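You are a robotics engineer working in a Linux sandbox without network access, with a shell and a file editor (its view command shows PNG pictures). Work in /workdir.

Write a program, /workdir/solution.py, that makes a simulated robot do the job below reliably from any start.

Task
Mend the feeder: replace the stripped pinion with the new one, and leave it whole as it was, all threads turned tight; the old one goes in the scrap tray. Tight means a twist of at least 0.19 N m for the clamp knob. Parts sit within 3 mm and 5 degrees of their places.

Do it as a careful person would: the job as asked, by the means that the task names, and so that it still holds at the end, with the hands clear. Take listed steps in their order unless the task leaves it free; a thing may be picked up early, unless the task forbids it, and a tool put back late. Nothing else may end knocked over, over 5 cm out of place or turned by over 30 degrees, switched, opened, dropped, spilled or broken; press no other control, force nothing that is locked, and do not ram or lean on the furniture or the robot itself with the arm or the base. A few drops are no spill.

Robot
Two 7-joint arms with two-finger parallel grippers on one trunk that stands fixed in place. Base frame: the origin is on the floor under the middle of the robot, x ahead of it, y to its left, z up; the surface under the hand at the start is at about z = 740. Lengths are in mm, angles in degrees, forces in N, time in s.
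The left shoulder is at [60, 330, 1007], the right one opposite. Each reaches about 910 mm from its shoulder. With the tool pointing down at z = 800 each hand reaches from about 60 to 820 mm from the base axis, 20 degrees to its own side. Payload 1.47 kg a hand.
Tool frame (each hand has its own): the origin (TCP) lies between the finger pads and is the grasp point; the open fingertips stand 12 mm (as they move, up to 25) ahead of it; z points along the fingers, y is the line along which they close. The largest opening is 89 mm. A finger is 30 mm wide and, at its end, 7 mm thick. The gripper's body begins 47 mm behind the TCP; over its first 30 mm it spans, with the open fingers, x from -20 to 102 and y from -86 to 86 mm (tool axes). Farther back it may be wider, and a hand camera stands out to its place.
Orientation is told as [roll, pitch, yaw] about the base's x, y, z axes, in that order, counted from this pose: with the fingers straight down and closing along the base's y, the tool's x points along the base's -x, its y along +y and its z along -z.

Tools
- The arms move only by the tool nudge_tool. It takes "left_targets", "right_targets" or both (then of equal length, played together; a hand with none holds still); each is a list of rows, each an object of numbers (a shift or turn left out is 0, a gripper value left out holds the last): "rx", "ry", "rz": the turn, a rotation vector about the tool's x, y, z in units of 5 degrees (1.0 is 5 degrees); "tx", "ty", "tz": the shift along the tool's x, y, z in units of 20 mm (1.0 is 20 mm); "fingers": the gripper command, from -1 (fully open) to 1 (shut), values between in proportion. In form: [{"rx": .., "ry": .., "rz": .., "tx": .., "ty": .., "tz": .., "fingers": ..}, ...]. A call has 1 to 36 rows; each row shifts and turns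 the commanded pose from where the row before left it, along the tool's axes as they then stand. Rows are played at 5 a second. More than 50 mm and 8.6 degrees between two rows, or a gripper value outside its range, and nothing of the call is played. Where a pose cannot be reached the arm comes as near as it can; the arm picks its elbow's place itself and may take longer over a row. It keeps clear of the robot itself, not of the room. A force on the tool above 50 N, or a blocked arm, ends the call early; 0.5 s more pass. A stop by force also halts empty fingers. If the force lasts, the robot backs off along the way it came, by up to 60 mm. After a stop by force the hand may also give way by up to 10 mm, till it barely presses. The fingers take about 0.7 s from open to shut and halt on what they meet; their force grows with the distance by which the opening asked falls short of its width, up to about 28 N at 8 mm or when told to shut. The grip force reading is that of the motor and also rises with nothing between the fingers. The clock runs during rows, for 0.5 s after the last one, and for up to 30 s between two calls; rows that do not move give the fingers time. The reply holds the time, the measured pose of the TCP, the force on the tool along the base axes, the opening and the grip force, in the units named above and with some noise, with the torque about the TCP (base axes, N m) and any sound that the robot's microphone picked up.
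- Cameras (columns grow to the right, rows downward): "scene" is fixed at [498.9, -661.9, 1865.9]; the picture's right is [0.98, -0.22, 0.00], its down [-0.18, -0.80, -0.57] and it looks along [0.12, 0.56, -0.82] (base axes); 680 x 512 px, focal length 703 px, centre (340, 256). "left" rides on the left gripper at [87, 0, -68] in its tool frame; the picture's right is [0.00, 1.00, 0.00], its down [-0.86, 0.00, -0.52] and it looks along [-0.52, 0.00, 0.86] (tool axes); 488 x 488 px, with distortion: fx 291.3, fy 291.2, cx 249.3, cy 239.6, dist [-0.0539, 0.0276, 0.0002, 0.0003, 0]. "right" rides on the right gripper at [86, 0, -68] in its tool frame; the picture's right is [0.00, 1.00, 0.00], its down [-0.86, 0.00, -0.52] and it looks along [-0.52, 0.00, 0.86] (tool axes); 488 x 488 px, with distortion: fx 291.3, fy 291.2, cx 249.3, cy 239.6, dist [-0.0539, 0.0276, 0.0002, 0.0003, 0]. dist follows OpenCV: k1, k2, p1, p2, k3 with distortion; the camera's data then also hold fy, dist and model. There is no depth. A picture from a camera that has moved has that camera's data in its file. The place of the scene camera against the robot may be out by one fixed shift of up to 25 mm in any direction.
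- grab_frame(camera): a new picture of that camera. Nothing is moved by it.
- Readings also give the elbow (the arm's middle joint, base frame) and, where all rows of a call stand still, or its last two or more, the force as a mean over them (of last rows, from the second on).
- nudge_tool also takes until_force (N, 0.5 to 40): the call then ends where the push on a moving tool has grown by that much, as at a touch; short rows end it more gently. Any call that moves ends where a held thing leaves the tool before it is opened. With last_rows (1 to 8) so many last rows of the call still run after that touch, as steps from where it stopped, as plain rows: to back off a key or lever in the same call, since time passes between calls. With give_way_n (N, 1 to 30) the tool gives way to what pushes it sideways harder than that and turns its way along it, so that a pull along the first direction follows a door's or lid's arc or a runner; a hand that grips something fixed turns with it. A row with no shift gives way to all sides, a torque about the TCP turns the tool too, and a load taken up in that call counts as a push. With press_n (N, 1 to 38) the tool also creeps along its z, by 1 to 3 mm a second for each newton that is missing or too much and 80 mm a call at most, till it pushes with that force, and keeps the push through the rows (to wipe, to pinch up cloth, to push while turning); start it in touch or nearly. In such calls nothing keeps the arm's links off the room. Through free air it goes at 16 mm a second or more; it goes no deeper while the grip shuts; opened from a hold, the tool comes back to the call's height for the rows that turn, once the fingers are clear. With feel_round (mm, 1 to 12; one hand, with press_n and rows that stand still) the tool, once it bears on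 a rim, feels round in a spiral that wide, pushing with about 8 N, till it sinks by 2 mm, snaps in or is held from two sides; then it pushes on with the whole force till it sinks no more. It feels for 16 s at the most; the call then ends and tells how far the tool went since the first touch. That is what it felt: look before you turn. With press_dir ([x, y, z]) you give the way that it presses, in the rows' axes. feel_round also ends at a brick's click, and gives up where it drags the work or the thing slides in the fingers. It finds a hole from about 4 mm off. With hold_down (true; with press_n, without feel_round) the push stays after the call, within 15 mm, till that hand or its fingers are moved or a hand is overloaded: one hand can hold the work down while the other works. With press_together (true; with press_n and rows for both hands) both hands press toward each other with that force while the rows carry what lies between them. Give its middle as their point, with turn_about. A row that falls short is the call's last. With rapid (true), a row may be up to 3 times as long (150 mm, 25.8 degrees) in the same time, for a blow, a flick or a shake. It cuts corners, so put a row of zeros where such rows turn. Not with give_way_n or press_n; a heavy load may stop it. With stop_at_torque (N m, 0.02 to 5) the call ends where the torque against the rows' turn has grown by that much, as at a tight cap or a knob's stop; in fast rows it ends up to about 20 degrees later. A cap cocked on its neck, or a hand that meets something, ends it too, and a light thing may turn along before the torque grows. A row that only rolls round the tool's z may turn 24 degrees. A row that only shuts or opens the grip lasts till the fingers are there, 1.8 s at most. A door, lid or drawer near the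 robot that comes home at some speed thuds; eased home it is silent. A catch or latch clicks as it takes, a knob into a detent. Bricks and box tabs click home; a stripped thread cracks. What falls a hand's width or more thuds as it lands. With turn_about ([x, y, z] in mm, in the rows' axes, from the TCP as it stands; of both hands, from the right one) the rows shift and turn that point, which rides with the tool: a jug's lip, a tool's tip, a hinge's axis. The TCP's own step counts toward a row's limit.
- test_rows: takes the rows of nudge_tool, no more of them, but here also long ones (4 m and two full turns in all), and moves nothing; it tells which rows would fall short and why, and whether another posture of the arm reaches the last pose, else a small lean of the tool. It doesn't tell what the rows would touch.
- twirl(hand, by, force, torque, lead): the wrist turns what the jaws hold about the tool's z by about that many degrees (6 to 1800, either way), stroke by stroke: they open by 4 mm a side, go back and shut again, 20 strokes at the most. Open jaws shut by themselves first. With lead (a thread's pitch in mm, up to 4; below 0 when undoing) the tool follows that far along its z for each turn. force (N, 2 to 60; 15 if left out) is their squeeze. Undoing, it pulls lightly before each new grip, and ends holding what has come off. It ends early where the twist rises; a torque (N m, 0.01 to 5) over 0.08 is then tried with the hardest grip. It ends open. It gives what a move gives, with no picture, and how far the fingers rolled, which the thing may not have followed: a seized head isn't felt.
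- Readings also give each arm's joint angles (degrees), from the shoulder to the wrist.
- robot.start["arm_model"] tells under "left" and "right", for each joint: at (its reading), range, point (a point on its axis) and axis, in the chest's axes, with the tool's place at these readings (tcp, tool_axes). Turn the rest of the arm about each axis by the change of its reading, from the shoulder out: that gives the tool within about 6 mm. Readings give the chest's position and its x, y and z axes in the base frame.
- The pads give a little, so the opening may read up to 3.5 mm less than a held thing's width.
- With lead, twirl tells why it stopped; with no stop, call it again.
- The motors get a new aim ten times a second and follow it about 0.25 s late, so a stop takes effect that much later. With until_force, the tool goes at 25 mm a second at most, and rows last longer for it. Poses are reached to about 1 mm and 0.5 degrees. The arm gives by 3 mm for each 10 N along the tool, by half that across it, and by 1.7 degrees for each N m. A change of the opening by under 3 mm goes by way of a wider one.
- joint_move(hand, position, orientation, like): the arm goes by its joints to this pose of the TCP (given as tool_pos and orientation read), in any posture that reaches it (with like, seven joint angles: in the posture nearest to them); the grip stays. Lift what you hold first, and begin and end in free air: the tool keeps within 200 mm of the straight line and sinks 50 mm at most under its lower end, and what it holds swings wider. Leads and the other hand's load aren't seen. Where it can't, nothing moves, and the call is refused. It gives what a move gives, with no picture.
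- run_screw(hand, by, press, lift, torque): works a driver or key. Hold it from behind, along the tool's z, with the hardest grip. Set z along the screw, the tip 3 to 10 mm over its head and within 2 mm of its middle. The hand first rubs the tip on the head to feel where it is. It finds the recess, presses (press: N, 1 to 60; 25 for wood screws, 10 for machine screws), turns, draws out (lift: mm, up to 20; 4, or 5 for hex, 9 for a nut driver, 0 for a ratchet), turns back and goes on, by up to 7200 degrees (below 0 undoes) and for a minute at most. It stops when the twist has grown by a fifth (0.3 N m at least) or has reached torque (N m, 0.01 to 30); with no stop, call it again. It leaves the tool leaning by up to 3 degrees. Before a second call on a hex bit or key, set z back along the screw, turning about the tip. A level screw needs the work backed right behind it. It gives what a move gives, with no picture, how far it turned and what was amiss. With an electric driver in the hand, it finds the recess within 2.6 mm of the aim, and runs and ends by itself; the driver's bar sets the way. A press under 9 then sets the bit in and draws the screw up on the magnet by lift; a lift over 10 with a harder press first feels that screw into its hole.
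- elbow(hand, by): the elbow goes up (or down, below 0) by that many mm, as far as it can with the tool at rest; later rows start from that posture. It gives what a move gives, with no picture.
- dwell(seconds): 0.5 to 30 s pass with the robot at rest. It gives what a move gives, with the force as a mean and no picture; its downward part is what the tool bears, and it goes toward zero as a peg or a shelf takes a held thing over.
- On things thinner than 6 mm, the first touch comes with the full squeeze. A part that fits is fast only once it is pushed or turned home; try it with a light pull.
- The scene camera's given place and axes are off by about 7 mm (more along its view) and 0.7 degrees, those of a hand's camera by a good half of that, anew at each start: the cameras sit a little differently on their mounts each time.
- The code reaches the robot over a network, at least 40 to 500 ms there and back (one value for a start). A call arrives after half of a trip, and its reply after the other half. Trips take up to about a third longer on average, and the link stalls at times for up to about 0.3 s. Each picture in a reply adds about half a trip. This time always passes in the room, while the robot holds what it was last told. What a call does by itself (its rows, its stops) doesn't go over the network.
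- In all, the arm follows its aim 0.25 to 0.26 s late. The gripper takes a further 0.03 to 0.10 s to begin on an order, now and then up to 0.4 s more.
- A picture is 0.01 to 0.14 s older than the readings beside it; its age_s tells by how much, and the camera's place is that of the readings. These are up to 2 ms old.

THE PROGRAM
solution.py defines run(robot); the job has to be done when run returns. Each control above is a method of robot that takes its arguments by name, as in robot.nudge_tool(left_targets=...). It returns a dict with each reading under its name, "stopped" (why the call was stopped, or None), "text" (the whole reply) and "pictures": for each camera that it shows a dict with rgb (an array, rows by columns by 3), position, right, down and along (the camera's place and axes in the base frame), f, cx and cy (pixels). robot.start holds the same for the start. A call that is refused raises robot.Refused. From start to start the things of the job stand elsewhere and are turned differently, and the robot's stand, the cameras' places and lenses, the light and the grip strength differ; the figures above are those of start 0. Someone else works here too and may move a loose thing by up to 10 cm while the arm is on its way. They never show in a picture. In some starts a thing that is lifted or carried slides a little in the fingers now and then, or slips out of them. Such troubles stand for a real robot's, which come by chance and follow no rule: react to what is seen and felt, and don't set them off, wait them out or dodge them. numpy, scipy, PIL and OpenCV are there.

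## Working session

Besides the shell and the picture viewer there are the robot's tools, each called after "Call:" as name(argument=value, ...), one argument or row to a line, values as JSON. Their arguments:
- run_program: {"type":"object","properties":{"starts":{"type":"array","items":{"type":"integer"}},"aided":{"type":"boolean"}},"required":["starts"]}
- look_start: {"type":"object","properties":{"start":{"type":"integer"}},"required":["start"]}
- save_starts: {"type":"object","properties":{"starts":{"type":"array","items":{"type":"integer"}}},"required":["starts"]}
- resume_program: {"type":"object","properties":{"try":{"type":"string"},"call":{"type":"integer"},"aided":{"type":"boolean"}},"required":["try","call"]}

Start 0 reads:
time: 0.0
left_tool_pos: [407.9, 219.3, 1046.4]
left_orientation: [0.0, 0.0, 0.0]
left_contact_force: [0.1, -0.2, 0.3]
left_ft_torque: [0.03, -0.02, 0.02]
left_grip_width: 88.7
left_grip_force: 0.2
left_joint angles: [68.7, -31.0, -40.1, 124.9, -19.6, 80.3, -143.6]
left_elbow: [50.4, 449.4, 1281.1]
right_tool_pos: [418.8, -197.5, 1043.6]
right_orientation: [0.0, -0.1, 0.0]
right_contact_force: [0.8, 0.0, 0.4]
right_ft_torque: [0.02, -0.04, 0.0]
right_grip_width: 88.7
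right_grip_force: 0.0
right_joint angles: [81.3, -31.5, -48.1, 122.3, -23.2, 80.7, -138.3]
right_elbow: [81.5, -456.9, 1275.3]
chest position: [0.1, -0.1, 1006.9]
chest axes: [[1.0, 0.0004, 0.0], [-0.0004, 1.0, 0.0], [0.0, 0.0, 1.0]]
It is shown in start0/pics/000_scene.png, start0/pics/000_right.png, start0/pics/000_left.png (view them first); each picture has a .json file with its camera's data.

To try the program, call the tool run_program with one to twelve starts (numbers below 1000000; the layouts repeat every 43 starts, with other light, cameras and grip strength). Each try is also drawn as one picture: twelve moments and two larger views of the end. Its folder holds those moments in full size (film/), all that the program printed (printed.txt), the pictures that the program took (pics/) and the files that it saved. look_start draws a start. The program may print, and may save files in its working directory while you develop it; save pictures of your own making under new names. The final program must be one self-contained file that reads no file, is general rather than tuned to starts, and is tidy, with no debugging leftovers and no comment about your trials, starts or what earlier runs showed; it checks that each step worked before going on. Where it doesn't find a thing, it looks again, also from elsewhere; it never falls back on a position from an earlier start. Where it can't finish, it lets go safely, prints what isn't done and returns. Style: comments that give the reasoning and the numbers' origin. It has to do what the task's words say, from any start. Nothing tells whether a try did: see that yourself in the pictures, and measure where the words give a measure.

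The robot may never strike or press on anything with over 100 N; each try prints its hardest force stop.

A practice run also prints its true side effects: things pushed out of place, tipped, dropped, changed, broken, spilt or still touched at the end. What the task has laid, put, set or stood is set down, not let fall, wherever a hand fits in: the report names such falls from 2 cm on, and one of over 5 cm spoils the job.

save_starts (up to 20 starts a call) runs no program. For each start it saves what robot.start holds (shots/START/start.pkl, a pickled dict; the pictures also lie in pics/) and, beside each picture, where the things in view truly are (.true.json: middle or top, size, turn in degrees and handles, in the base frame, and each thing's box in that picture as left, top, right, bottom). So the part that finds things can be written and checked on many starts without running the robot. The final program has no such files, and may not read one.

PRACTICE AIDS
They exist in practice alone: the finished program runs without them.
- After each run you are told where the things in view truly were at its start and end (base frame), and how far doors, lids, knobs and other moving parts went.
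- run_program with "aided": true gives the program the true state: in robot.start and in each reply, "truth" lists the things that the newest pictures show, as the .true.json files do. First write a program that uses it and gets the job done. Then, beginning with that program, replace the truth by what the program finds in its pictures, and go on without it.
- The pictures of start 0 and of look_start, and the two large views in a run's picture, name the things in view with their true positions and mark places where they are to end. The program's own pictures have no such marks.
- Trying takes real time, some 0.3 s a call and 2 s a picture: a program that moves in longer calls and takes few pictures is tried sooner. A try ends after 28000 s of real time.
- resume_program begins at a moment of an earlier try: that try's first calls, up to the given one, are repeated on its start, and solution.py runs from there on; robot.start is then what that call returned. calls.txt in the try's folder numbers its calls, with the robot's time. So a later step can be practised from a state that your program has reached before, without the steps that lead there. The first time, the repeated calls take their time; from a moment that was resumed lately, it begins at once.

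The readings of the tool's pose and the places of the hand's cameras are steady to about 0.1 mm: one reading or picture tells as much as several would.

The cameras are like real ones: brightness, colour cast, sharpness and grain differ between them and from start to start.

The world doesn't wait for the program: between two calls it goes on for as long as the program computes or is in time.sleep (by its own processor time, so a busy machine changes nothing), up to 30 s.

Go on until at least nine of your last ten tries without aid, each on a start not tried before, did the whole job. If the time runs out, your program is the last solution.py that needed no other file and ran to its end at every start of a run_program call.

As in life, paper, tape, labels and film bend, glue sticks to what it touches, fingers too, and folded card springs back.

```bash
cd /workdir; ls -laR . | head -50; cat start0/pics/*.json; nproc; free -g
```

```text
.:
total 16
drwxr-xr-x  4 agent agent 4096 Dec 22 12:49 .
drwxr-xr-x 22 root  root  4096 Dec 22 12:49 ..
drwxr-xr-x  2 agent agent 4096 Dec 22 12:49 pics
drwxr-xr-x  3 agent agent 4096 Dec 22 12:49 start0

./pics:
total 8
drwxr-xr-x 2 agent agent 4096 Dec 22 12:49 .
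drwxr-xr-x 4 agent agent 4096 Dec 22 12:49 ..

./start0:
total 12
drwxr-xr-x 3 agent agent 4096 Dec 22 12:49 .
drwxr-xr-x 4 agent agent 4096 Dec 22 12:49 ..
drwxr-xr-x 2 agent agent 4096 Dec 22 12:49 pics

./start0/pics:
total 1044
drwxr-xr-x 2 agent agent   4096 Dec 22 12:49 .
drwxr-xr-x 3 agent agent   4096 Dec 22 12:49 ..
-rw-r--r-- 1 agent agent    273 Jan  1  1970 000_left.json
-rw-r--r-- 1 agent agent 271193 Jan  1  1970 000_left.png
-rw-r--r-- 1 agent agent    272 Jan  1  1970 000_right.json
-rw-r--r-- 1 agent agent 262715 Jan  1  1970 000_right.png
-rw-r--r-- 1 agent agent    195 Jan  1  1970 000_scene.json
-rw-r--r-- 1 agent agent 506715 Jan  1  1970 000_scene.png
{"position": [320.8, 218.6, 1114.8], "right": [-0.0009, 1.0, -0.0015], "down": [0.8556, 0.0017, 0.5178], "along": [0.5178, -0.0008, -0.8556], "f": 291.3, "cx": 249.3, "cy": 239.6, "fy": 291.2, "dist": [-0.0539, 0.0276, 0.0002, 0.0003, 0], "model": "radial", "age_s": 0.027}{"position": [331.7, -197.7, 1111.6], "right": [-0.0005, 1.0, -0.0017], "down": [0.855, 0.0012, 0.5186], "along": [0.5186, -0.0013, -0.855], "f": 291.3, "cx": 249.3, "cy": 239.6, "fy": 291.2, "dist": [-0.0539, 0.0276, 0.0002, 0.0003, 0], "model": "radial", "age_s": 0.052}{"position": [498.9, -661.9, 1865.9], "right": [0.976, -0.2176, 0.0], "down": [-0.1786, -0.801, -0.5714], "along": [0.1244, 0.5577, -0.8207], "f": 703.4, "cx": 340.0, "cy": 256.0, "age_s": 0.097}2
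               total        used        free      shared  buff/cache   available
Mem:               3           0           3           0           0           3
Swap:              0           0           0
```

View /workdir/start0/pics/000_scene.png

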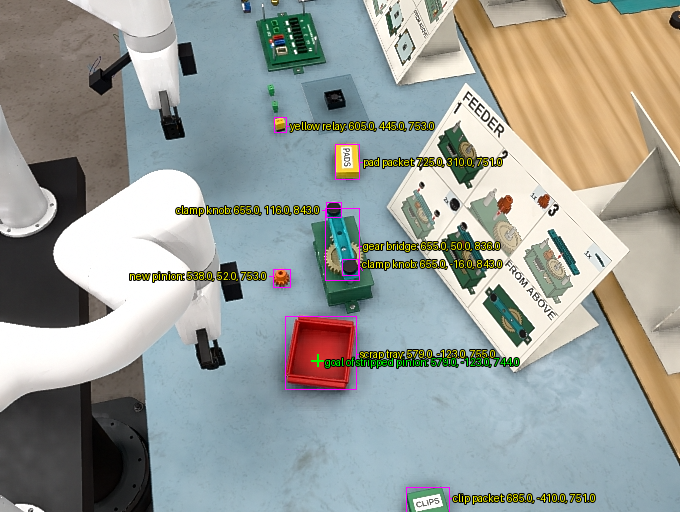

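View /workdir/start0/pics/000_right.png

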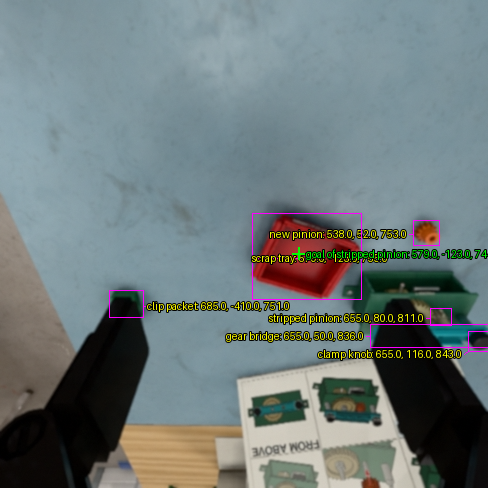

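View /workdir/start0/pics/000_left.png

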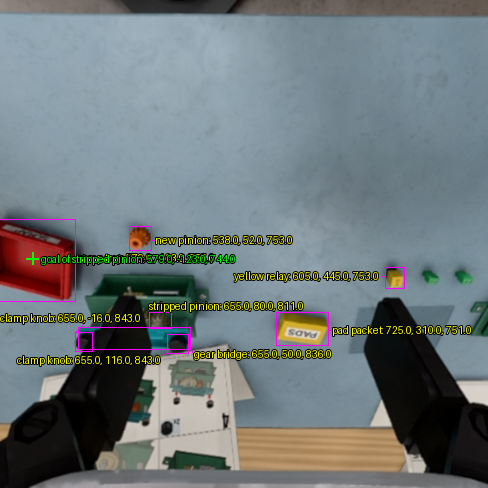

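Call:
save_starts(
  starts=[0,1,2,3,4,5,6,7,8,9,10,11,12,13,14,15,16,17,18,19],
)

```text
shots/0: start.pkl, pics/000_scene.true.json, pics/000_right.true.json, pics/000_left.true.json
shots/1: start.pkl, pics/000_scene.true.json, pics/000_right.true.json, pics/000_left.true.json
shots/2: start.pkl, pics/000_scene.true.json, pics/000_right.true.json, pics/000_left.true.json
shots/3: start.pkl, pics/000_scene.true.json, pics/000_right.true.json, pics/000_left.true.json
shots/4: start.pkl, pics/000_scene.true.json, pics/000_right.true.json, pics/000_left.true.json
shots/5: start.pkl, pics/000_scene.true.json, pics/000_right.true.json, pics/000_left.true.json
shots/6: start.pkl, pics/000_scene.true.json, pics/000_right.true.json, pics/000_left.true.json
shots/7: start.pkl, pics/000_scene.true.json, pics/000_right.true.json, pics/000_left.true.json
shots/8: start.pkl, pics/000_scene.true.json, pics/000_right.true.json, pics/000_left.true.json
shots/9: start.pkl, pics/000_scene.true.json, pics/000_right.true.json, pics/000_left.true.json
shots/10: start.pkl, pics/000_scene.true.json, pics/000_right.true.json, pics/000_left.true.json
shots/11: start.pkl, pics/000_scene.true.json, pics/000_right.true.json, pics/000_left.true.json
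shots/12: start.pkl, pics/000_scene.true.json, pics/000_right.true.json, pics/000_left.true.json
shots/13: start.pkl, pics/000_scene.true.json, pics/000_right.true.json, pics/000_left.true.json
shots/14: start.pkl, pics/000_scene.true.json, pics/000_right.true.json, pics/000_left.true.json
shots/15: start.pkl, pics/000_scene.true.json, pics/000_right.true.json, pics/000_left.true.json
shots/16: start.pkl, pics/000_scene.true.json, pics/000_right.true.json, pics/000_left.true.json
shots/17: start.pkl, pics/000_scene.true.json, pics/000_right.true.json, pics/000_left.true.json
shots/18: start.pkl, pics/000_scene.true.json, pics/000_right.true.json, pics/000_left.true.json
shots/19: start.pkl, pics/000_scene.true.json, pics/000_right.true.json, pics/000_left.true.json
```

Call:
save_starts(
  starts=[20,21,22,23,24,25,26,27,28,29,30,31,32,33,34,35,36,37,38,39],
)

```text
shots/20: start.pkl, pics/000_scene.true.json, pics/000_right.true.json, pics/000_left.true.json
shots/21: start.pkl, pics/000_scene.true.json, pics/000_right.true.json, pics/000_left.true.json
shots/22: start.pkl, pics/000_scene.true.json, pics/000_right.true.json, pics/000_left.true.json
shots/23: start.pkl, pics/000_scene.true.json, pics/000_right.true.json, pics/000_left.true.json
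shots/24: start.pkl, pics/000_scene.true.json, pics/000_right.true.json, pics/000_left.true.json
shots/25: start.pkl, pics/000_scene.true.json, pics/000_right.true.json, pics/000_left.true.json
shots/26: start.pkl, pics/000_scene.true.json, pics/000_right.true.json, pics/000_left.true.json
shots/27: start.pkl, pics/000_scene.true.json, pics/000_right.true.json, pics/000_left.true.json
shots/28: start.pkl, pics/000_scene.true.json, pics/000_right.true.json, pics/000_left.true.json
shots/29: start.pkl, pics/000_scene.true.json, pics/000_right.true.json, pics/000_left.true.json
shots/30: start.pkl, pics/000_scene.true.json, pics/000_right.true.json, pics/000_left.true.json
shots/31: start.pkl, pics/000_scene.true.json, pics/000_right.true.json, pics/000_left.true.json
shots/32: start.pkl, pics/000_scene.true.json, pics/000_right.true.json, pics/000_left.true.json
shots/33: start.pkl, pics/000_scene.true.json, pics/000_right.true.json, pics/000_left.true.json
shots/34: start.pkl, pics/000_scene.true.json, pics/000_right.true.json, pics/000_left.true.json
shots/35: start.pkl, pics/000_scene.true.json, pics/000_right.true.json, pics/000_left.true.json
shots/36: start.pkl, pics/000_scene.true.json, pics/000_right.true.json, pics/000_left.true.json
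shots/37: start.pkl, pics/000_scene.true.json, pics/000_right.true.json, pics/000_left.true.json
shots/38: start.pkl, pics/000_scene.true.json, pics/000_right.true.json, pics/000_left.true.json
shots/39: start.pkl, pics/000_scene.true.json, pics/000_right.true.json, pics/000_left.true.json
```

```bash
cd /workdir; ls shots/0 shots/0/pics; cat shots/0/pics/*.true.json; python3 -c "
import pickle
d=pickle.load(open('shots/0/start.pkl','rb'))
for k,v in d.items():
    if k!='pictures': print(k,':',v)
for k,v in d['pictures'].items(): print(k,{a:(b if a!='rgb' else b.shape) for a,b in v.items()})
"; python3 -V; pip list 2>/dev/null
```

```text
shots/0:
pics
start.pkl

shots/0/pics:
000_left.json
000_left.png
000_left.true.json
000_right.json
000_right.png
000_right.true.json
000_scene.json
000_scene.png
000_scene.true.json
{"time_s": 0.0, "things": [{"name": "new pinion", "centre": [538.0, 52.0, 753.0], "size": [26.0, 26.0, 26.0], "yaw": 97.0, "tilt": 0, "foot_top_z": [740.0, 766.0], "box": [129, 226, 151, 250]}, {"name": "gear bridge", "centre": [655.0, 50.0, 836.0], "size": [158.0, 26.0, 16.0], "yaw": -90.0, "tilt": 0, "foot_top_z": [828.0, 844.0], "box": [78, 327, 190, 349]}, {"name": "clamp knob", "centre": [655.0, 116.0, 843.0], "size": [26.0, 26.0, 16.0], "yaw": -90.0, "tilt": 0, "foot_top_z": [835.0, 851.0], "box": [167, 334, 188, 353]}, {"name": "clamp knob", "centre": [655.0, -16.0, 843.0], "size": [26.0, 26.0, 16.0], "yaw": -90.0, "tilt": 0, "foot_top_z": [835.0, 851.0], "box": [75, 332, 92, 351]}, {"name": "stripped pinion", "centre": [655.0, 80.0, 811.0], "size": [26.0, 26.0, 26.0], "yaw": -90.0, "tilt": 0, "foot_top_z": [798.0, 824.0], "box": [149, 312, 171, 328]}, {"name": "scrap tray", "top": [579.0, -123.0, 744.0], "size": [94.0, 84.0], "yaw": -110.0}, {"name":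 "scrap tray", "centre": [579.0, -123.0, 755.0], "size": [128.0, 100.0, 30.0], "yaw": -110.0, "tilt": 0, "foot_top_z": [740.0, 770.0], "box": [-1, 219, 75, 301]}, {"name": "yellow relay", "centre": [605.0, 445.0, 753.0], "size": [17.0, 21.0, 26.0], "yaw": -84.0, "tilt": 0, "foot_top_z": [740.0, 766.0], "box": [385, 267, 404, 288]}, {"name": "pad packet", "centre": [725.0, 310.0, 751.0], "size": [80.0, 48.0, 22.0], "yaw": -100.0, "tilt": 0, "foot_top_z": [740.0, 762.0], "box": [276, 312, 328, 345]}, {"name": "clip packet", "centre": [685.0, -410.0, 751.0], "size": [56.0, 40.0, 22.0], "yaw": -1.0, "tilt": 0, "foot_top_z": [740.0, 762.0]}]}{"time_s": 0.0, "things": [{"name": "new pinion", "centre": [538.0, 52.0, 753.0], "size": [26.0, 26.0, 26.0], "yaw": 97.0, "tilt": 0, "foot_top_z": [740.0, 766.0], "box": [413, 220, 439, 245]}, {"name": "gear bridge", "centre": [655.0, 50.0, 836.0], "size": [158.0, 26.0, 16.0], "yaw": -90.0, "tilt": 0, "foot_top_z": [828.0, 844.0], "box": [370, 324, 488, 347]}, {"name": "clamp knob", "centre": [655.0, 116.0, 843.0], "size": [26.0, 26.0, 16.0], "yaw": -90.0, "tilt": 0, "foot_top_z": [835.0, 851.0], "box": [468, 331, 493, 351]}, {"name": "clamp knob", "centre": [655.0, -16.0, 843.0], "size": [26.0, 26.0, 16.0], "yaw": -90.0, "tilt": 0, "foot_top_z": [835.0, 851.0]}, {"name": "stripped pinion", "centre": [655.0, 80.0, 811.0], "size": [26.0, 26.0, 26.0], "yaw": -90.0, "tilt": 0, "foot_top_z": [798.0, 824.0], "box": [430, 308, 451, 325]}, {"name": "scrap tray", "top": [579.0, -123.0, 744.0], "size": [94.0, 84.0], "yaw": -110.0}, {"name": "scrap tray", "centre": [579.0, -123.0, 755.0], "size": [128.0, 100.0, 30.0], "yaw": -110.0, "tilt": 0, "foot_top_z": [740.0, 770.0], "box": [252, 213, 361, 299]}, {"name": "yellow relay", "centre": [605.0, 445.0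, 753.0], "size": [17.0, 21.0, 26.0], "yaw": -84.0, "tilt": 0, "foot_top_z": [740.0, 766.0]}, {"name": "pad packet", "centre": [725.0, 310.0, 751.0], "size": [80.0, 48.0, 22.0], "yaw": -100.0, "tilt": 0, "foot_top_z": [740.0, 762.0]}, {"name": "clip packet", "centre": [685.0, -410.0, 751.0], "size": [56.0, 40.0, 22.0], "yaw": -1.0, "tilt": 0, "foot_top_z": [740.0, 762.0], "box": [109, 290, 143, 317]}]}{"time_s": 0.0, "things": [{"name": "new pinion", "centre": [538.0, 52.0, 753.0], "size": [26.0, 26.0, 26.0], "yaw": 97.0, "tilt": 0, "foot_top_z": [740.0, 766.0], "box": [273, 269, 290, 287]}, {"name": "gear bridge", "centre": [655.0, 50.0, 836.0], "size": [158.0, 26.0, 16.0], "yaw": -90.0, "tilt": 0, "foot_top_z": [828.0, 844.0], "box": [325, 208, 359, 280]}, {"name": "clamp knob", "centre": [655.0, 116.0, 843.0], "size": [26.0, 26.0, 16.0], "yaw": -90.0, "tilt": 0, "foot_top_z": [835.0, 851.0], "box": [326, 202, 341, 217]}, {"name": "clamp knob", "centre": [655.0, -16.0, 843.0], "size": [26.0, 26.0, 16.0], "yaw": -90.0, "tilt": 0, "foot_top_z": [835.0, 851.0], "box": [342, 259, 358, 275]}, {"name": "stripped pinion", "centre": [655.0, 80.0, 811.0], "size": [26.0, 26.0, 26.0], "yaw": -90.0, "tilt": 0, "foot_top_z": [798.0, 824.0]}, {"name": "scrap tray", "top": [579.0, -123.0, 744.0], "size": [94.0, 84.0], "yaw": -110.0}, {"name": "scrap tray", "centre": [579.0, -123.0, 755.0], "size": [128.0, 100.0, 30.0], "yaw": -110.0, "tilt": 0, "foot_top_z": [740.0, 770.0], "box": [285, 316, 356, 389]}, {"name": "yellow relay", "centre": [605.0, 445.0, 753.0], "size": [17.0, 21.0, 26.0], "yaw": -84.0, "tilt": 0, "foot_top_z": [740.0, 766.0], "box": [274, 117, 286, 132]}, {"name": "pad packet", "centre": [725.0, 310.0, 751.0], "size": [80.0, 48.0, 22.0], "yaw": -100.0, "tilt": 0, "foot_top_z":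 [740.0, 762.0], "box": [335, 144, 359, 179]}, {"name": "clip packet", "centre": [685.0, -410.0, 751.0], "size": [56.0, 40.0, 22.0], "yaw": -1.0, "tilt": 0, "foot_top_z": [740.0, 762.0], "box": [406, 487, 449, 512]}]}stopped : None
text : time: 0.0
left_tool_pos: [407.9, 219.3, 1046.4]
left_orientation: [0.0, 0.0, 0.0]
left_contact_force: [0.1, -0.2, 0.3]
left_ft_torque: [0.03, -0.02, 0.02]
left_grip_width: 88.7
left_grip_force: 0.2
left_joint angles: [68.7, -31.0, -40.1, 124.9, -19.6, 80.3, -143.6]
left_elbow: [50.4, 449.4, 1281.1]
right_tool_pos: [418.8, -197.5, 1043.6]
right_orientation: [0.0, -0.1, 0.0]
right_contact_force: [0.8, 0.0, 0.4]
right_ft_torque: [0.02, -0.04, 0.0]
right_grip_width: 88.7
right_grip_force: 0.0
right_joint angles: [81.3, -31.5, -48.1, 122.3, -23.2, 80.7, -138.3]
right_elbow: [81.5, -456.9, 1275.3]
chest position: [0.1, -0.1, 1006.9]
chest axes: [[1.0, 0.0004, 0.0], [-0.0004, 1.0, 0.0], [0.0, 0.0, 1.0]]
time : 0.0
left_tool_pos : [407.9, 219.3, 1046.4]
left_orientation : [0.0, 0.0, 0.0]
left_contact_force : [0.1, -0.2, 0.3]
left_ft_torque : [0.03, -0.02, 0.02]
left_grip_width : 88.7
left_grip_force : 0.2
left_joint angles : [68.7, -31.0, -40.1, 124.9, -19.6, 80.3, -143.6]
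left_elbow : [50.4, 449.4, 1281.1]
right_tool_pos : [418.8, -197.5, 1043.6]
right_orientation : [0.0, -0.1, 0.0]
right_contact_force : [0.8, 0.0, 0.4]
right_ft_torque : [0.02, -0.04, 0.0]
right_grip_width : 88.7
right_grip_force : 0.0
right_joint angles : [81.3, -31.5, -48.1, 122.3, -23.2, 80.7, -138.3]
right_elbow : [81.5, -456.9, 1275.3]
chest position : [0.1, -0.1, 1006.9]
chest axes : [[1.0, 0.0004, 0.0], [-0.0004, 1.0, 0.0], [0.0, 0.0, 1.0]]
arm_model : {'left': {'at': [68.73, -30.98, -40.06, 124.94, -19.64, 80.33, -143.6], 'range': [[-175.0, 175.0], [-116.0, 118.0], [-175.0, 175.0], [-3.0, 181.0], [-175.0, 175.0], [-95.0, 178.0], [-175.0, 175.0]], 'point': [[60.0, 330.0, 0.0], [60.0, 330.0, 0.0], [5.3, 470.5, 251.2], [49.3, 450.7, 271.9], [346.4, 264.2, 286.3], [346.4, 264.2, 286.3], [407.6, 219.1, 189.3]], 'axis': [[0.0, 0.0, -1.0], [0.9319, 0.3627, 0.0], [0.1867, -0.4797, -0.8573], [0.5131, 0.7918, -0.3313], [-0.7937, 0.5846, 0.168], [0.5931, 0.8051, 0.0001], [-0.0001, -0.0001, 1.0]], 'slides': [False, False, False, False, False, False, False], 'tcp': [407.6, 219.1, 39.5], 'tool_axes': [[-1.0, -0.0004, -0.0001], [-0.0004, 1.0, 0.0001], [0.0001, 0.0001, -1.0]]}, 'right': {'at': [81.25, -31.46, -48.13, 122.3, -23.25, 80.68, -138.34], 'range': [[-175.0, 175.0], [-116.0, 118.0], [-175.0, 175.0], [-3.0, 181.0], [-175.0, 175.0], [-95.0, 178.0], [-175.0, 175.0]], 'point': [[60.0, -330.0, 0.0], [60.0, -330.0, 0.0], [36.7, -481.1, 249.9], [79.9, -457.5, 268.2], [361.4, -248.2, 283.3], [361.4, -248.2, 283.3], [418.4, -197.7, 186.3]], 'axis': [[0.0, 0.0, 1.0], [-0.9884, 0.1521, 0.0], [-0.0794, -0.5158, 0.853], [-0.5631, 0.7293, 0.3886], [0.7377, 0.6556, -0.1613], [-0.6644, 0.7474, -0.001], [0.0011, -0.0003, -1.0]], 'slides': [False, False, False, False, False, False, False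], 'tcp': [418.5, -197.8, 36.5], 'tool_axes': [[-1.0, 0.0003, -0.0011], [0.0003, 1.0, -0.0003], [0.0011, -0.0003, -1.0]]}}
scene {'position': array([ 498.9, -661.9, 1865.9]), 'right': array([ 0.976 , -0.2176,  0.    ]), 'down': array([-0.1786, -0.801 , -0.5714]), 'along': array([ 0.1244,  0.5577, -0.8207]), 'f': 703.4, 'cx': 340.0, 'cy': 256.0, 'age_s': 0.097, 'rgb': (512, 680, 3)}
right {'position': array([ 331.7, -197.7, 1111.6]), 'right': array([-5.0e-04,  1.0e+00, -1.7e-03]), 'down': array([0.855 , 0.0012, 0.5186]), 'along': array([ 0.5186, -0.0013, -0.855 ]), 'f': 291.3, 'cx': 249.3, 'cy': 239.6, 'fy': 291.2, 'dist': array([-0.0539,  0.0276,  0.0002,  0.0003,  0.    ]), 'model': 'radial', 'age_s': 0.052, 'rgb': (488, 488, 3)}
left {'position': array([ 320.8,  218.6, 1114.8]), 'right': array([-9.0e-04,  1.0e+00, -1.5e-03]), 'down': array([0.8556, 0.0017, 0.5178]), 'along': array([ 5.178e-01, -8.000e-04, -8.556e-01]), 'f': 291.3, 'cx': 249.3, 'cy': 239.6, 'fy': 291.2, 'dist': array([-0.0539,  0.0276,  0.0002,  0.0003,  0.    ]), 'model': 'radial', 'age_s': 0.027, 'rgb': (488, 488, 3)}
Python 3.13.15
```

Call:
save_starts(
  starts=[40,41,42],
)

```text
shots/40: start.pkl, pics/000_scene.true.json, pics/000_right.true.json, pics/000_left.true.json
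shots/41: start.pkl, pics/000_scene.true.json, pics/000_right.true.json, pics/000_left.true.json
shots/42: start.pkl, pics/000_scene.true.json, pics/000_right.true.json, pics/000_left.true.json
```

```bash
cd /workdir; mkdir -p dev; cat > dev/lay.py <<'E'
import json,pickle,glob
for s in range(43):
    th={}
    for c in ['scene','left','right']:
        try: t=json.load(open(f'shots/{s}/pics/000_{c}.true.json'))['things']
        except: continue
        for x in t:
            if 'centre' in x: th[(x['name'],tuple(x['centre']))]=x
    d=pickle.load(open(f'shots/{s}/start.pkl','rb'))
    print(s,'chest',d['chest position'],d['chest axes'][0],'L',d['left_tool_pos'],'R',d['right_tool_pos'],'cam',d['pictures']['scene']['position'])
    print('   ',' | '.join(f"{k[0]} {[int(a) for a in k[1]]} {int(v['yaw'])} t{v['tilt']}" for k,v in th.items()))
E
python3 dev/lay.py; python3 -c "
import cv2,scipy,numpy;print(cv2.__version__,scipy.__version__,numpy.__version__)"
```

```text
0 chest [0.1, -0.1, 1006.9] [1.0, 0.0004, 0.0] L [407.9, 219.3, 1046.4] R [418.8, -197.5, 1043.6] cam [ 498.9 -661.9 1865.9]
    new pinion [538, 52, 753] 97 t0 | gear bridge [655, 50, 836] -90 t0 | clamp knob [655, 116, 843] -90 t0 | clamp knob [655, -16, 843] -90 t0 | stripped pinion [655, 80, 811] -90 t0 | scrap tray [579, -123, 755] -110 t0 | yellow relay [605, 445, 753] -84 t0 | pad packet [725, 310, 751] -100 t0 | clip packet [685, -410, 751] -1 t0
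1 chest [0.0, -0.0, 1006.9] [1.0, 0.0004, 0.0] L [408.9, 216.6, 1077.9] R [370.9, -125.4, 1133.2] cam [  45.3 -664.4 1707.6]
    new pinion [702, 166, 753] 166 t0 | gear bridge [605, 0, 836] -90 t0 | clamp knob [605, 66, 843] -90 t0 | clamp knob [605, -66, 843] -90 t0 | stripped pinion [605, 30, 811] -90 t0 | yellow relay [555, 395, 753] -84 t0 | scrap tray [528, -205, 755] -83 t0 | pad packet [675, 260, 751] -100 t0 | terminal block [555, 455, 751] -94 t0
2 chest [0.0, -0.2, 1007.0] [1.0, 0.0004, 0.0] L [435.5, 156.8, 1041.0] R [408.3, -217.8, 1059.8] cam [ 354.9 -613.3 1412.7]
    new pinion [665, 141, 753] -47 t0 | gear bridge [605, 0, 836] -90 t0 | clamp knob [605, 66, 843] -90 t0 | clamp knob [605, -66, 843] -90 t0 | stripped pinion [605, 30, 811] -90 t0 | scrap tray [558, -190, 755] -56 t0 | pad packet [675, 260, 751] -100 t0 | yellow relay [555, 395, 753] -84 t0 | terminal block [555, 455, 751] -94 t0
3 chest [0.1, 0.0, 1007.0] [1.0, 0.0, 0.0] L [375.4, 270.5, 1118.8] R [438.4, -148.2, 1026.6] cam [ 317.5  581.1 1424.6]
    new pinion [729, 208, 753] 93 t0 | gear bridge [605, 100, 836] -90 t0 | clamp knob [605, 166, 843] -90 t0 | clamp knob [605, 34, 843] -90 t0 | stripped pinion [605, 130, 811] -90 t0 | scrap tray [600, -108, 755] -99 t0 | clip packet [635, -360, 751] -1 t0
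4 chest [0.0, 0.0, 1006.9] [1.0, 0.0004, 0.0] L [384.5, 74.4, 1118.7] R [390.2, -249.2, 1049.6] cam [ 380.9  565.5 1413.4]
    new pinion [484, -90, 753] 30 t0 | gear bridge [605, -100, 836] -90 t0 | clamp knob [605, -34, 843] -90 t0 | clamp knob [605, -166, 843] -90 t0 | stripped pinion [605, -70, 811] -90 t0 | scrap tray [525, -242, 755] -58 t0
5 chest [0.1, -0.1, 1006.9] [1.0, 0.0004, 0.0] L [380.8, 91.6, 1117.6] R [414.2, -206.8, 1033.2] cam [ 245.3 -949.  1490.6]
    new pinion [782, 30, 753] 51 t0 | gear bridge [655, -50, 836] -90 t0 | clamp knob [655, 16, 843] -90 t0 | clamp knob [655, -116, 843] -90 t0 | stripped pinion [655, -20, 811] -90 t0 | scrap tray [548, -148, 755] -78 t0
6 chest [0.1, 0.1, 1007.2] [1.0, 0.0, 0.0] L [437.9, 150.4, 1039.5] R [351.4, -172.6, 1118.7] cam [ 287.9 -623.9 1463.9]
    new pinion [535, 43, 753] -84 t0 | gear bridge [655, 0, 836] -90 t0 | clamp knob [655, 66, 843] -90 t0 | clamp knob [655, -66, 843] -90 t0 | stripped pinion [655, 30, 811] -90 t0 | yellow relay [605, 395, 753] -84 t0 | pad packet [725, 260, 751] -101 t0
7 chest [0.2, 0.1, 1007.2] [1.0, 0.0004, 0.0] L [372.8, 119.1, 1129.1] R [484.4, -271.4, 1026.7] cam [ 196.2  601.4 1142.9]
    new pinion [437, -86, 753] 99 t0 | gear bridge [605, -50, 836] -90 t0 | clamp knob [605, 16, 843] -90 t0 | clamp knob [605, -116, 843] -90 t0 | stripped pinion [605, -20, 811] -90 t0 | scrap tray [543, -251, 755] -73 t0 | leaflet [772, -118, 873] -87 t0 | clip packet [635, -510, 751] -1 t0
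8 chest [-0.1, 0.1, 1006.9] [1.0, 0.0004, 0.0] L [361.6, 150.5, 1105.6] R [435.7, -156.2, 1036.2] cam [ 387.3  585.9 1341.3]
    new pinion [738, 118, 753] 46 t0 | gear bridge [655, 50, 836] -90 t0 | clamp knob [655, 116, 843] -90 t0 | clamp knob [655, -16, 843] -90 t0 | stripped pinion [655, 80, 811] -90 t0 | scrap tray [677, -160, 755] -121 t0
9 chest [0.0, 0.0, 1007.1] [1.0, 0.0004, 0.0] L [379.9, 94.6, 1077.6] R [358.2, -293.0, 1086.3] cam [ 247.6  714.4 1597.5]
    new pinion [737, -169, 753] 31 t0 | gear bridge [605, -100, 836] -90 t0 | clamp knob [605, -34, 843] -90 t0 | clamp knob [605, -166, 843] -90 t0 | stripped pinion [605, -70, 811] -90 t0 | yellow relay [555, 295, 753] -84 t0 | scrap tray [620, -304, 755] -102 t0 | pad packet [675, 160, 751] -100 t0
10 chest [-0.1, -0.1, 1007.0] [1.0, 0.0004, 0.0] L [402.9, 227.8, 1099.0] R [430.9, -168.7, 1051.6] cam [ 356.4 -657.7 1348.2]
    new pinion [533, 83, 753] -13 t0 | gear bridge [655, 50, 836] -90 t0 | clamp knob [655, 116, 843] -90 t0 | clamp knob [655, -16, 843] -90 t0 | stripped pinion [655, 80, 811] -90 t0 | scrap tray [604, -107, 755] -102 t0
11 chest [-0.1, 0.0, 1007.1] [1.0, 0.0004, 0.0] L [424.0, 185.0, 1057.8] R [368.0, -133.9, 1082.3] cam [ 389.6 -423.4 1578.2]
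    new pinion [762, -96, 753] -154 t0 | gear bridge [655, 50, 836] -90 t0 | clamp knob [655, 116, 843] -90 t0 | clamp knob [655, -16, 843] -90 t0 | stripped pinion [655, 80, 811] -90 t0 | scrap tray [556, -137, 755] -116 t0 | yellow relay [605, 445, 753] -84 t0 | pad packet [725, 310, 751] -100 t0
12 chest [0.1, 0.0, 1007.0] [1.0, 0.0004, 0.0] L [364.9, 141.8, 1098.7] R [440.4, -143.1, 1058.3] cam [ 368.8 -610.6 1328.3]
    new pinion [639, 179, 753] -48 t0 | gear bridge [655, 50, 836] -90 t0 | clamp knob [655, 116, 843] -90 t0 | clamp knob [655, -16, 843] -90 t0 | stripped pinion [655, 80, 811] -90 t0 | scrap tray [658, -156, 755] -112 t0
13 chest [0.1, 0.1, 1007.0] [1.0, 0.0004, 0.0] L [379.3, 97.1, 1068.9] R [395.2, -240.6, 1070.8] cam [ 147.2 -939.1 1618.2]
    new pinion [457, -46, 753] -176 t0 | gear bridge [605, 0, 836] -90 t0 | clamp knob [605, 66, 843] -90 t0 | clamp knob [605, -66, 843] -90 t0 | stripped pinion [605, 30, 811] -90 t0 | scrap tray [562, -235, 755] -123 t0
14 chest [-0.1, -0.0, 1006.9] [1.0, 0.0004, 0.0] L [496.5, 339.3, 1037.6] R [456.6, -75.4, 1028.3] cam [ 592.5  589.  1550.6]
    new pinion [727, 186, 753] 131 t0 | gear bridge [655, 100, 836] -90 t0 | clamp knob [655, 166, 843] -90 t0 | clamp knob [655, 34, 843] -90 t0 | stripped pinion [655, 130, 811] -90 t0 | scrap tray [526, -34, 755] -96 t0 | yellow relay [605, 495, 753] -84 t0 | pad packet [725, 360, 751] -100 t0 | terminal block [605, 555, 751] -94 t0 | terminal block [605, 610, 751] -85 t0 | fan cover [740, 545, 752] -88 t0
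15 chest [0.1, 0.1, 1006.9] [1.0, 0.0004, 0.0] L [438.0, 149.5, 1031.7] R [411.1, -212.7, 1028.3] cam [ 505.2 -564.4 1633.1]
    new pinion [427, 146, 753] 95 t0 | gear bridge [655, -50, 836] -90 t0 | clamp knob [655, 16, 843] -90 t0 | clamp knob [655, -116, 843] -90 t0 | stripped pinion [655, -20, 811] -90 t0 | scrap tray [515, -122, 755] -92 t0 | yellow relay [605, 345, 753] -84 t0 | pad packet [725, 210, 751] -100 t0 | terminal block [605, 405, 751] -94 t0 | terminal block [605, 460, 751] -85 t0
16 chest [0.1, -0.1, 1007.1] [1.0, 0.0004, 0.0] L [418.7, 197.1, 1082.4] R [368.5, -133.3, 1096.6] cam [ 303.6 -468.  1431. ]
    new pinion [714, 59, 753] -150 t0 | gear bridge [605, 100, 836] -90 t0 | clamp knob [605, 166, 843] -90 t0 | clamp knob [605, 34, 843] -90 t0 | stripped pinion [605, 130, 811] -90 t0 | scrap tray [632, -102, 755] -99 t0 | pad packet [675, 360, 751] -100 t0
17 chest [0.1, 0.1, 1006.8] [1.0, 0.0004, 0.0] L [378.8, 99.4, 1106.4] R [399.4, -233.8, 1082.0] cam [ 374.4 -603.2 1521.7]
    new pinion [585, 69, 753] -36 t0 | gear bridge [605, -100, 836] -90 t0 | clamp knob [605, -34, 843] -90 t0 | clamp knob [605, -166, 843] -90 t0 | stripped pinion [605, -70, 811] -90 t0 | scrap tray [603, -340, 755] -96 t0 | yellow relay [555, 295, 753] -84 t0
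18 chest [0.1, -0.1, 1007.0] [1.0, 0.0, 0.0] L [415.4, 204.3, 1061.8] R [357.9, -159.4, 1122.2] cam [ 375.  -561.3 1455.8]
    new pinion [743, 8, 753] 85 t0 | gear bridge [655, 0, 836] -90 t0 | clamp knob [655, 66, 843] -90 t0 | clamp knob [655, -66, 843] -90 t0 | stripped pinion [655, 30, 811] -90 t0 | yellow relay [605, 395, 753] -84 t0 | terminal block [605, 455, 751] -94 t0 | pad packet [725, 260, 751] -101 t0
19 chest [-0.0, -0.2, 1006.7] [1.0, 0.0004, 0.0] L [379.4, 97.3, 1116.3] R [403.7, -226.1, 1058.8] cam [ 223.3  555.9 1333.2]
    new pinion [670, 97, 753] 43 t0 | gear bridge [605, -50, 836] -90 t0 | clamp knob [605, 16, 843] -90 t0 | clamp knob [605, -116, 843] -90 t0 | stripped pinion [605, -20, 811] -90 t0 | scrap tray [511, -266, 755] -82 t0
20 chest [-0.1, 0.2, 1007.1] [1.0, 0.0004, 0.0] L [377.1, 105.7, 1127.3] R [399.9, -232.7, 1040.7] cam [ 281.   847.3 1476.9]
    new pinion [510, -137, 753] -115 t0 | gear bridge [605, -50, 836] -90 t0 | clamp knob [605, 16, 843] -90 t0 | clamp knob [605, -116, 843] -90 t0 | stripped pinion [605, -20, 811] -90 t0 | scrap tray [552, -272, 755] -118 t0
21 chest [0.0, 0.0, 1007.0] [1.0, 0.0004, 0.0] L [437.3, 152.0, 1068.3] R [431.7, -166.9, 1067.1] cam [ 283.7 -545.2 1455.6]
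    new pinion [682, 105, 753] 40 t0 | gear bridge [655, -50, 836] -90 t0 | clamp knob [655, 16, 843] -90 t0 | clamp knob [655, -116, 843] -90 t0 | stripped pinion [655, -20, 811] -90 t0 | scrap tray [515, -120, 755] -104 t0 | yellow relay [605, 345, 753] -84 t0 | pad packet [725, 210, 751] -100 t0 | terminal block [605, 405, 751] -94 t0
22 chest [-0.0, -0.1, 1007.1] [1.0, 0.0, 0.0] L [341.7, 191.6, 1119.0] R [360.6, -152.6, 1113.7] cam [ 295.2 -495.7 1485.1]
    new pinion [597, 236, 753] 111 t0 | gear bridge [605, 0, 836] -90 t0 | clamp knob [605, 66, 843] -90 t0 | clamp knob [605, -66, 843] -90 t0 | stripped pinion [605, 30, 811] -90 t0
23 chest [-0.2, 0.0, 1007.0] [1.0, 0.0004, 0.0] L [409.6, 215.5, 1090.4] R [408.7, -217.2, 1075.7] cam [ 345.4  565.9 1541.4]
    new pinion [400, 161, 753] 111 t0 | gear bridge [605, 0, 836] -90 t0 | clamp knob [605, 66, 843] -90 t0 | clamp knob [605, -66, 843] -90 t0 | stripped pinion [605, 30, 811] -90 t0 | yellow relay [555, 395, 753] -84 t0 | pad packet [675, 260, 751] -100 t0 | terminal block [555, 455, 751] -94 t0 | scrap tray [706, -173, 755] -81 t0
24 chest [-0.0, -0.2, 1007.0] [1.0, 0.0004, 0.0] L [418.1, 198.6, 1050.7] R [371.1, -125.2, 1070.3] cam [ 402.2  616.5 1413. ]
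    new pinion [695, 95, 753] 159 t0 | gear bridge [605, 100, 836] -90 t0 | clamp knob [605, 166, 843] -90 t0 | clamp knob [605, 34, 843] -90 t0 | stripped pinion [605, 130, 811] -90 t0 | scrap tray [605, -125, 755] -120 t0 | pad packet [675, 360, 751] -100 t0 | yellow relay [555, 495, 753] -84 t0
25 chest [0.1, 0.0, 1007.0] [1.0, 0.0, 0.0] L [417.7, 199.4, 1088.4] R [352.5, -170.7, 1135.7] cam [ 256.1 -607.4 1408.9]
    new pinion [451, 83, 753] 176 t0 | gear bridge [605, 0, 836] -90 t0 | clamp knob [605, 66, 843] -90 t0 | clamp knob [605, -66, 843] -90 t0 | stripped pinion [605, 30, 811] -90 t0 | scrap tray [500, -161, 755] -79 t0 | yellow relay [555, 395, 753] -84 t0 | pad packet [675, 260, 751] -101 t0 | terminal block [555, 455, 751] -94 t0
26 chest [0.1, -0.1, 1007.0] [1.0, 0.0004, 0.0] L [370.3, 127.8, 1101.8] R [426.1, -180.7, 1038.2] cam [ 394.3 -945.7 1627.2]
    new pinion [716, -120, 753] -21 t0 | gear bridge [655, 0, 836] -90 t0 | clamp knob [655, 66, 843] -90 t0 | clamp knob [655, -66, 843] -90 t0 | stripped pinion [655, 30, 811] -90 t0 | scrap tray [552, -172, 755] -121 t0
27 chest [0.1, 0.0, 1007.1] [1.0, 0.0004, 0.0] L [359.7, 154.7, 1085.7] R [366.4, -139.0, 1088.5] cam [ 365.3 -379.6 1567.2]
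    new pinion [757, 92, 753] -178 t0 | gear bridge [655, 50, 836] -90 t0 | clamp knob [655, 116, 843] -90 t0 | clamp knob [655, -16, 843] -90 t0 | stripped pinion [655, 80, 811] -90 t0 | scrap tray [524, -107, 755] -90 t0
28 chest [0.1, 0.1, 1007.0] [1.0, 0.0004, 0.0] L [405.5, 223.3, 1093.1] R [376.2, -108.6, 1086.8] cam [ 446.9 -557.6 1451.9]
    new pinion [601, 164, 753] 35 t0 | gear bridge [655, 50, 836] -90 t0 | clamp knob [655, 116, 843] -90 t0 | clamp knob [655, -16, 843] -90 t0 | stripped pinion [655, 80, 811] -90 t0 | scrap tray [654, -187, 755] -94 t0
29 chest [0.2, -0.1, 1007.0] [1.0, 0.0004, 0.0] L [412.8, 209.1, 1055.5] R [438.4, -228.9, 1054.0] cam [ 382.5  608.1 1426.4]
    new pinion [680, 57, 753] -5 t0 | gear bridge [605, 0, 836] -90 t0 | clamp knob [605, 66, 843] -90 t0 | clamp knob [605, -66, 843] -90 t0 | stripped pinion [605, 30, 811] -90 t0 | scrap tray [561, -204, 755] -123 t0 | yellow relay [555, 395, 753] -84 t0 | pad packet [675, 260, 751] -100 t0 | terminal block [555, 455, 751] -94 t0 | clip packet [635, -460, 751] -1 t0 | terminal block [555, 510, 751] -85 t0
30 chest [-0.0, 0.0, 1006.9] [1.0, 0.0004, 0.0] L [402.9, 227.3, 1033.2] R [453.1, -94.7, 1026.7] cam [ 428.4 -594.4 1400.1]
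    new pinion [679, 107, 753] -145 t0 | gear bridge [605, 100, 836] -90 t0 | clamp knob [605, 166, 843] -90 t0 | clamp knob [605, 34, 843] -90 t0 | stripped pinion [605, 130, 811] -90 t0 | scrap tray [469, -34, 755] -99 t0 | pad packet [675, 360, 751] -100 t0 | yellow relay [555, 495, 753] -84 t0 | clip packet [635, -360, 751] -1 t0
31 chest [-0.1, 0.1, 1007.0] [1.0, 0.0004, 0.0] L [400.1, 232.5, 1107.2] R [435.9, -155.0, 1034.8] cam [ 358.4  455.4 1595.8]
    new pinion [502, 113, 753] 20 t0 | gear bridge [655, 50, 836] -90 t0 | clamp knob [655, 116, 843] -90 t0 | clamp knob [655, -16, 843] -90 t0 | stripped pinion [655, 80, 811] -90 t0 | scrap tray [591, -150, 755] -108 t0
32 chest [-0.1, 0.2, 1006.9] [1.0, 0.0004, 0.0] L [440.4, 142.7, 1045.8] R [406.9, -220.5, 1049.3] cam [ 375.9  552.3 1460.6]
    new pinion [666, 167, 753] 124 t0 | gear bridge [605, 0, 836] -90 t0 | clamp knob [605, 66, 843] -90 t0 | clamp knob [605, -66, 843] -90 t0 | stripped pinion [605, 30, 811] -90 t0 | scrap tray [513, -198, 755] -106 t0 | pad packet [675, 260, 751] -100 t0 | yellow relay [555, 395, 753] -84 t0 | terminal block [555, 455, 751] -94 t0 | clip packet [635, -460, 751] -1 t0
33 chest [-0.1, -0.1, 1006.9] [1.0, 0.0, 0.0] L [362.3, 148.3, 1127.2] R [356.9, -161.0, 1100.5] cam [ 360.6  455.1 1529.6]
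    new pinion [469, 54, 753] -18 t0 | gear bridge [655, -50, 836] -90 t0 | clamp knob [655, 16, 843] -90 t0 | clamp knob [655, -116, 843] -90 t0 | stripped pinion [655, -20, 811] -90 t0
34 chest [0.0, -0.1, 1007.3] [1.0, 0.0004, 0.0] L [426.1, 180.9, 1069.3] R [426.6, -179.9, 1050.1] cam [ 420.1 -667.1 1368.6]
    new pinion [699, -127, 753] 103 t0 | gear bridge [655, 0, 836] -90 t0 | clamp knob [655, 66, 843] -90 t0 | clamp knob [655, -66, 843] -90 t0 | stripped pinion [655, 30, 811] -90 t0 | scrap tray [520, -174, 755] -114 t0 | yellow relay [605, 395, 753] -84 t0 | pad packet [725, 260, 751] -100 t0
35 chest [-0.1, -0.1, 1006.9] [1.0, 0.0004, 0.0] L [402.7, 228.4, 1101.0] R [447.5, -118.1, 1052.2] cam [ 370.7  887.1 1644.4]
    new pinion [534, 113, 753] -20 t0 | gear bridge [655, 50, 836] -90 t0 | clamp knob [655, 116, 843] -90 t0 | clamp knob [655, -16, 843] -90 t0 | stripped pinion [655, 80, 811] -90 t0 | scrap tray [595, -125, 755] -69 t0
36 chest [0.1, 0.1, 1007.1] [1.0, 0.0, 0.0] L [358.0, 159.4, 1095.2] R [379.9, -94.5, 1114.2] cam [ 337.5  482.8 1462.4]
    new pinion [756, 11, 753] -14 t0 | gear bridge [605, 100, 836] -90 t0 | clamp knob [605, 166, 843] -90 t0 | clamp knob [605, 34, 843] -90 t0 | stripped pinion [605, 130, 811] -90 t0
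37 chest [-0.0, -0.1, 1007.0] [1.0, 0.0004, 0.0] L [367.9, 134.3, 1081.8] R [370.3, -127.5, 1082.9] cam [ 263.8  569.3 1407.3]
    new pinion [588, 168, 753] 121 t0 | gear bridge [605, 0, 836] -90 t0 | clamp knob [605, 66, 843] -90 t0 | clamp knob [605, -66, 843] -90 t0 | stripped pinion [605, 30, 811] -90 t0 | scrap tray [644, -243, 755] -112 t0
38 chest [-0.1, 0.0, 1006.9] [1.0, 0.0004, 0.0] L [357.0, 160.8, 1106.2] R [420.9, -193.0, 1071.9] cam [ 177.3  463.3 1452.5]
    new pinion [704, 84, 753] 173 t0 | gear bridge [605, 0, 836] -90 t0 | clamp knob [605, 66, 843] -90 t0 | clamp knob [605, -66, 843] -90 t0 | stripped pinion [605, 30, 811] -90 t0 | scrap tray [520, -214, 755] -62 t0
39 chest [0.1, -0.1, 1006.9] [1.0, 0.0004, 0.0] L [438.8, 147.0, 1068.9] R [408.2, -218.2, 1040.2] cam [ 487.8  550.7 1572.6]
    new pinion [512, -13, 753] -152 t0 | gear bridge [655, 0, 836] -90 t0 | clamp knob [655, 66, 843] -90 t0 | clamp knob [655, -66, 843] -90 t0 | stripped pinion [655, 30, 811] -90 t0 | scrap tray [563, -213, 755] -94 t0 | yellow relay [605, 395, 753] -84 t0 | pad packet [725, 260, 751] -100 t0
40 chest [-0.1, 0.0, 1007.0] [1.0, 0.0004, 0.0] L [368.8, 131.9, 1097.8] R [413.2, -208.9, 1063.0] cam [ 161.9  856.4 1523.6]
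    new pinion [566, 223, 753] 22 t0 | gear bridge [605, 0, 836] -90 t0 | clamp knob [605, 66, 843] -90 t0 | clamp knob [605, -66, 843] -90 t0 | stripped pinion [605, 30, 811] -90 t0 | scrap tray [515, -211, 755] -61 t0
41 chest [-0.2, 0.2, 1006.8] [1.0, 0.0, 0.0] L [366.5, 282.6, 1075.6] R [490.1, -69.7, 1135.9] cam [ 389.2  658.5 1490. ]
    new pinion [584, 262, 753] -34 t0 | gear bridge [605, 100, 836] -90 t0 | clamp knob [605, 166, 843] -90 t0 | clamp knob [605, 34, 843] -90 t0 | stripped pinion [605, 130, 811] -90 t0 | scrap tray [503, -55, 755] -79 t0 | yellow relay [555, 495, 753] -84 t0
42 chest [-0.0, -0.0, 1007.1] [1.0, 0.0, 0.0] L [410.7, 213.5, 1090.7] R [360.8, -152.1, 1118.4] cam [ 432.5  631.1 1330.5]
    new pinion [555, 166, 753] -57 t0 | gear bridge [655, 50, 836] -90 t0 | clamp knob [655, 116, 843] -90 t0 | clamp knob [655, -16, 843] -90 t0 | stripped pinion [655, 80, 811] -90 t0
4.12.0 1.16.1 2.3.5
```

```bash
cd /workdir; cat > dev/mont.py <<'E'
import sys,cv2,numpy as np
def mont(files,out,cols=3,scale=1.0,crop=None):
    ims=[]
    for f in files:
        im=cv2.imread(f) if isinstance(f,str) else f
        if crop: im=im[crop[1]:crop[3],crop[0]:crop[2]]
        im=cv2.resize(im,None,fx=scale,fy=scale,interpolation=cv2.INTER_CUBIC if scale>1 else cv2.INTER_AREA)
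        if isinstance(f,str): cv2.putText(im,f[-34:],(3,12),0,0.4,(0,255,255),1)
        ims.append(im)
    h=max(i.shape[0] for i in ims);w=max(i.shape[1] for i in ims)
    rows=(len(ims)+cols-1)//cols
    M=np.zeros((rows*h,cols*w,3),np.uint8)
    for k,i in enumerate(ims): M[k//cols*h:k//cols*h+i.shape[0],k%cols*w:k%cols*w+i.shape[1]]=i
    cv2.imwrite(out,M)
if __name__=='__main__':
    mont(sys.argv[4:],sys.argv[1],int(sys.argv[2]),float(sys.argv[3]))
E
python3 dev/mont.py dev/m1.png 3 1 shots/{2,3,7,8,10,12}/pics/000_scene.png; python3 dev/mont.py dev/m2.png 3 1 shots/{5,11,18,19,30,42}/pics/000_scene.png
```

```text
(no output)
```

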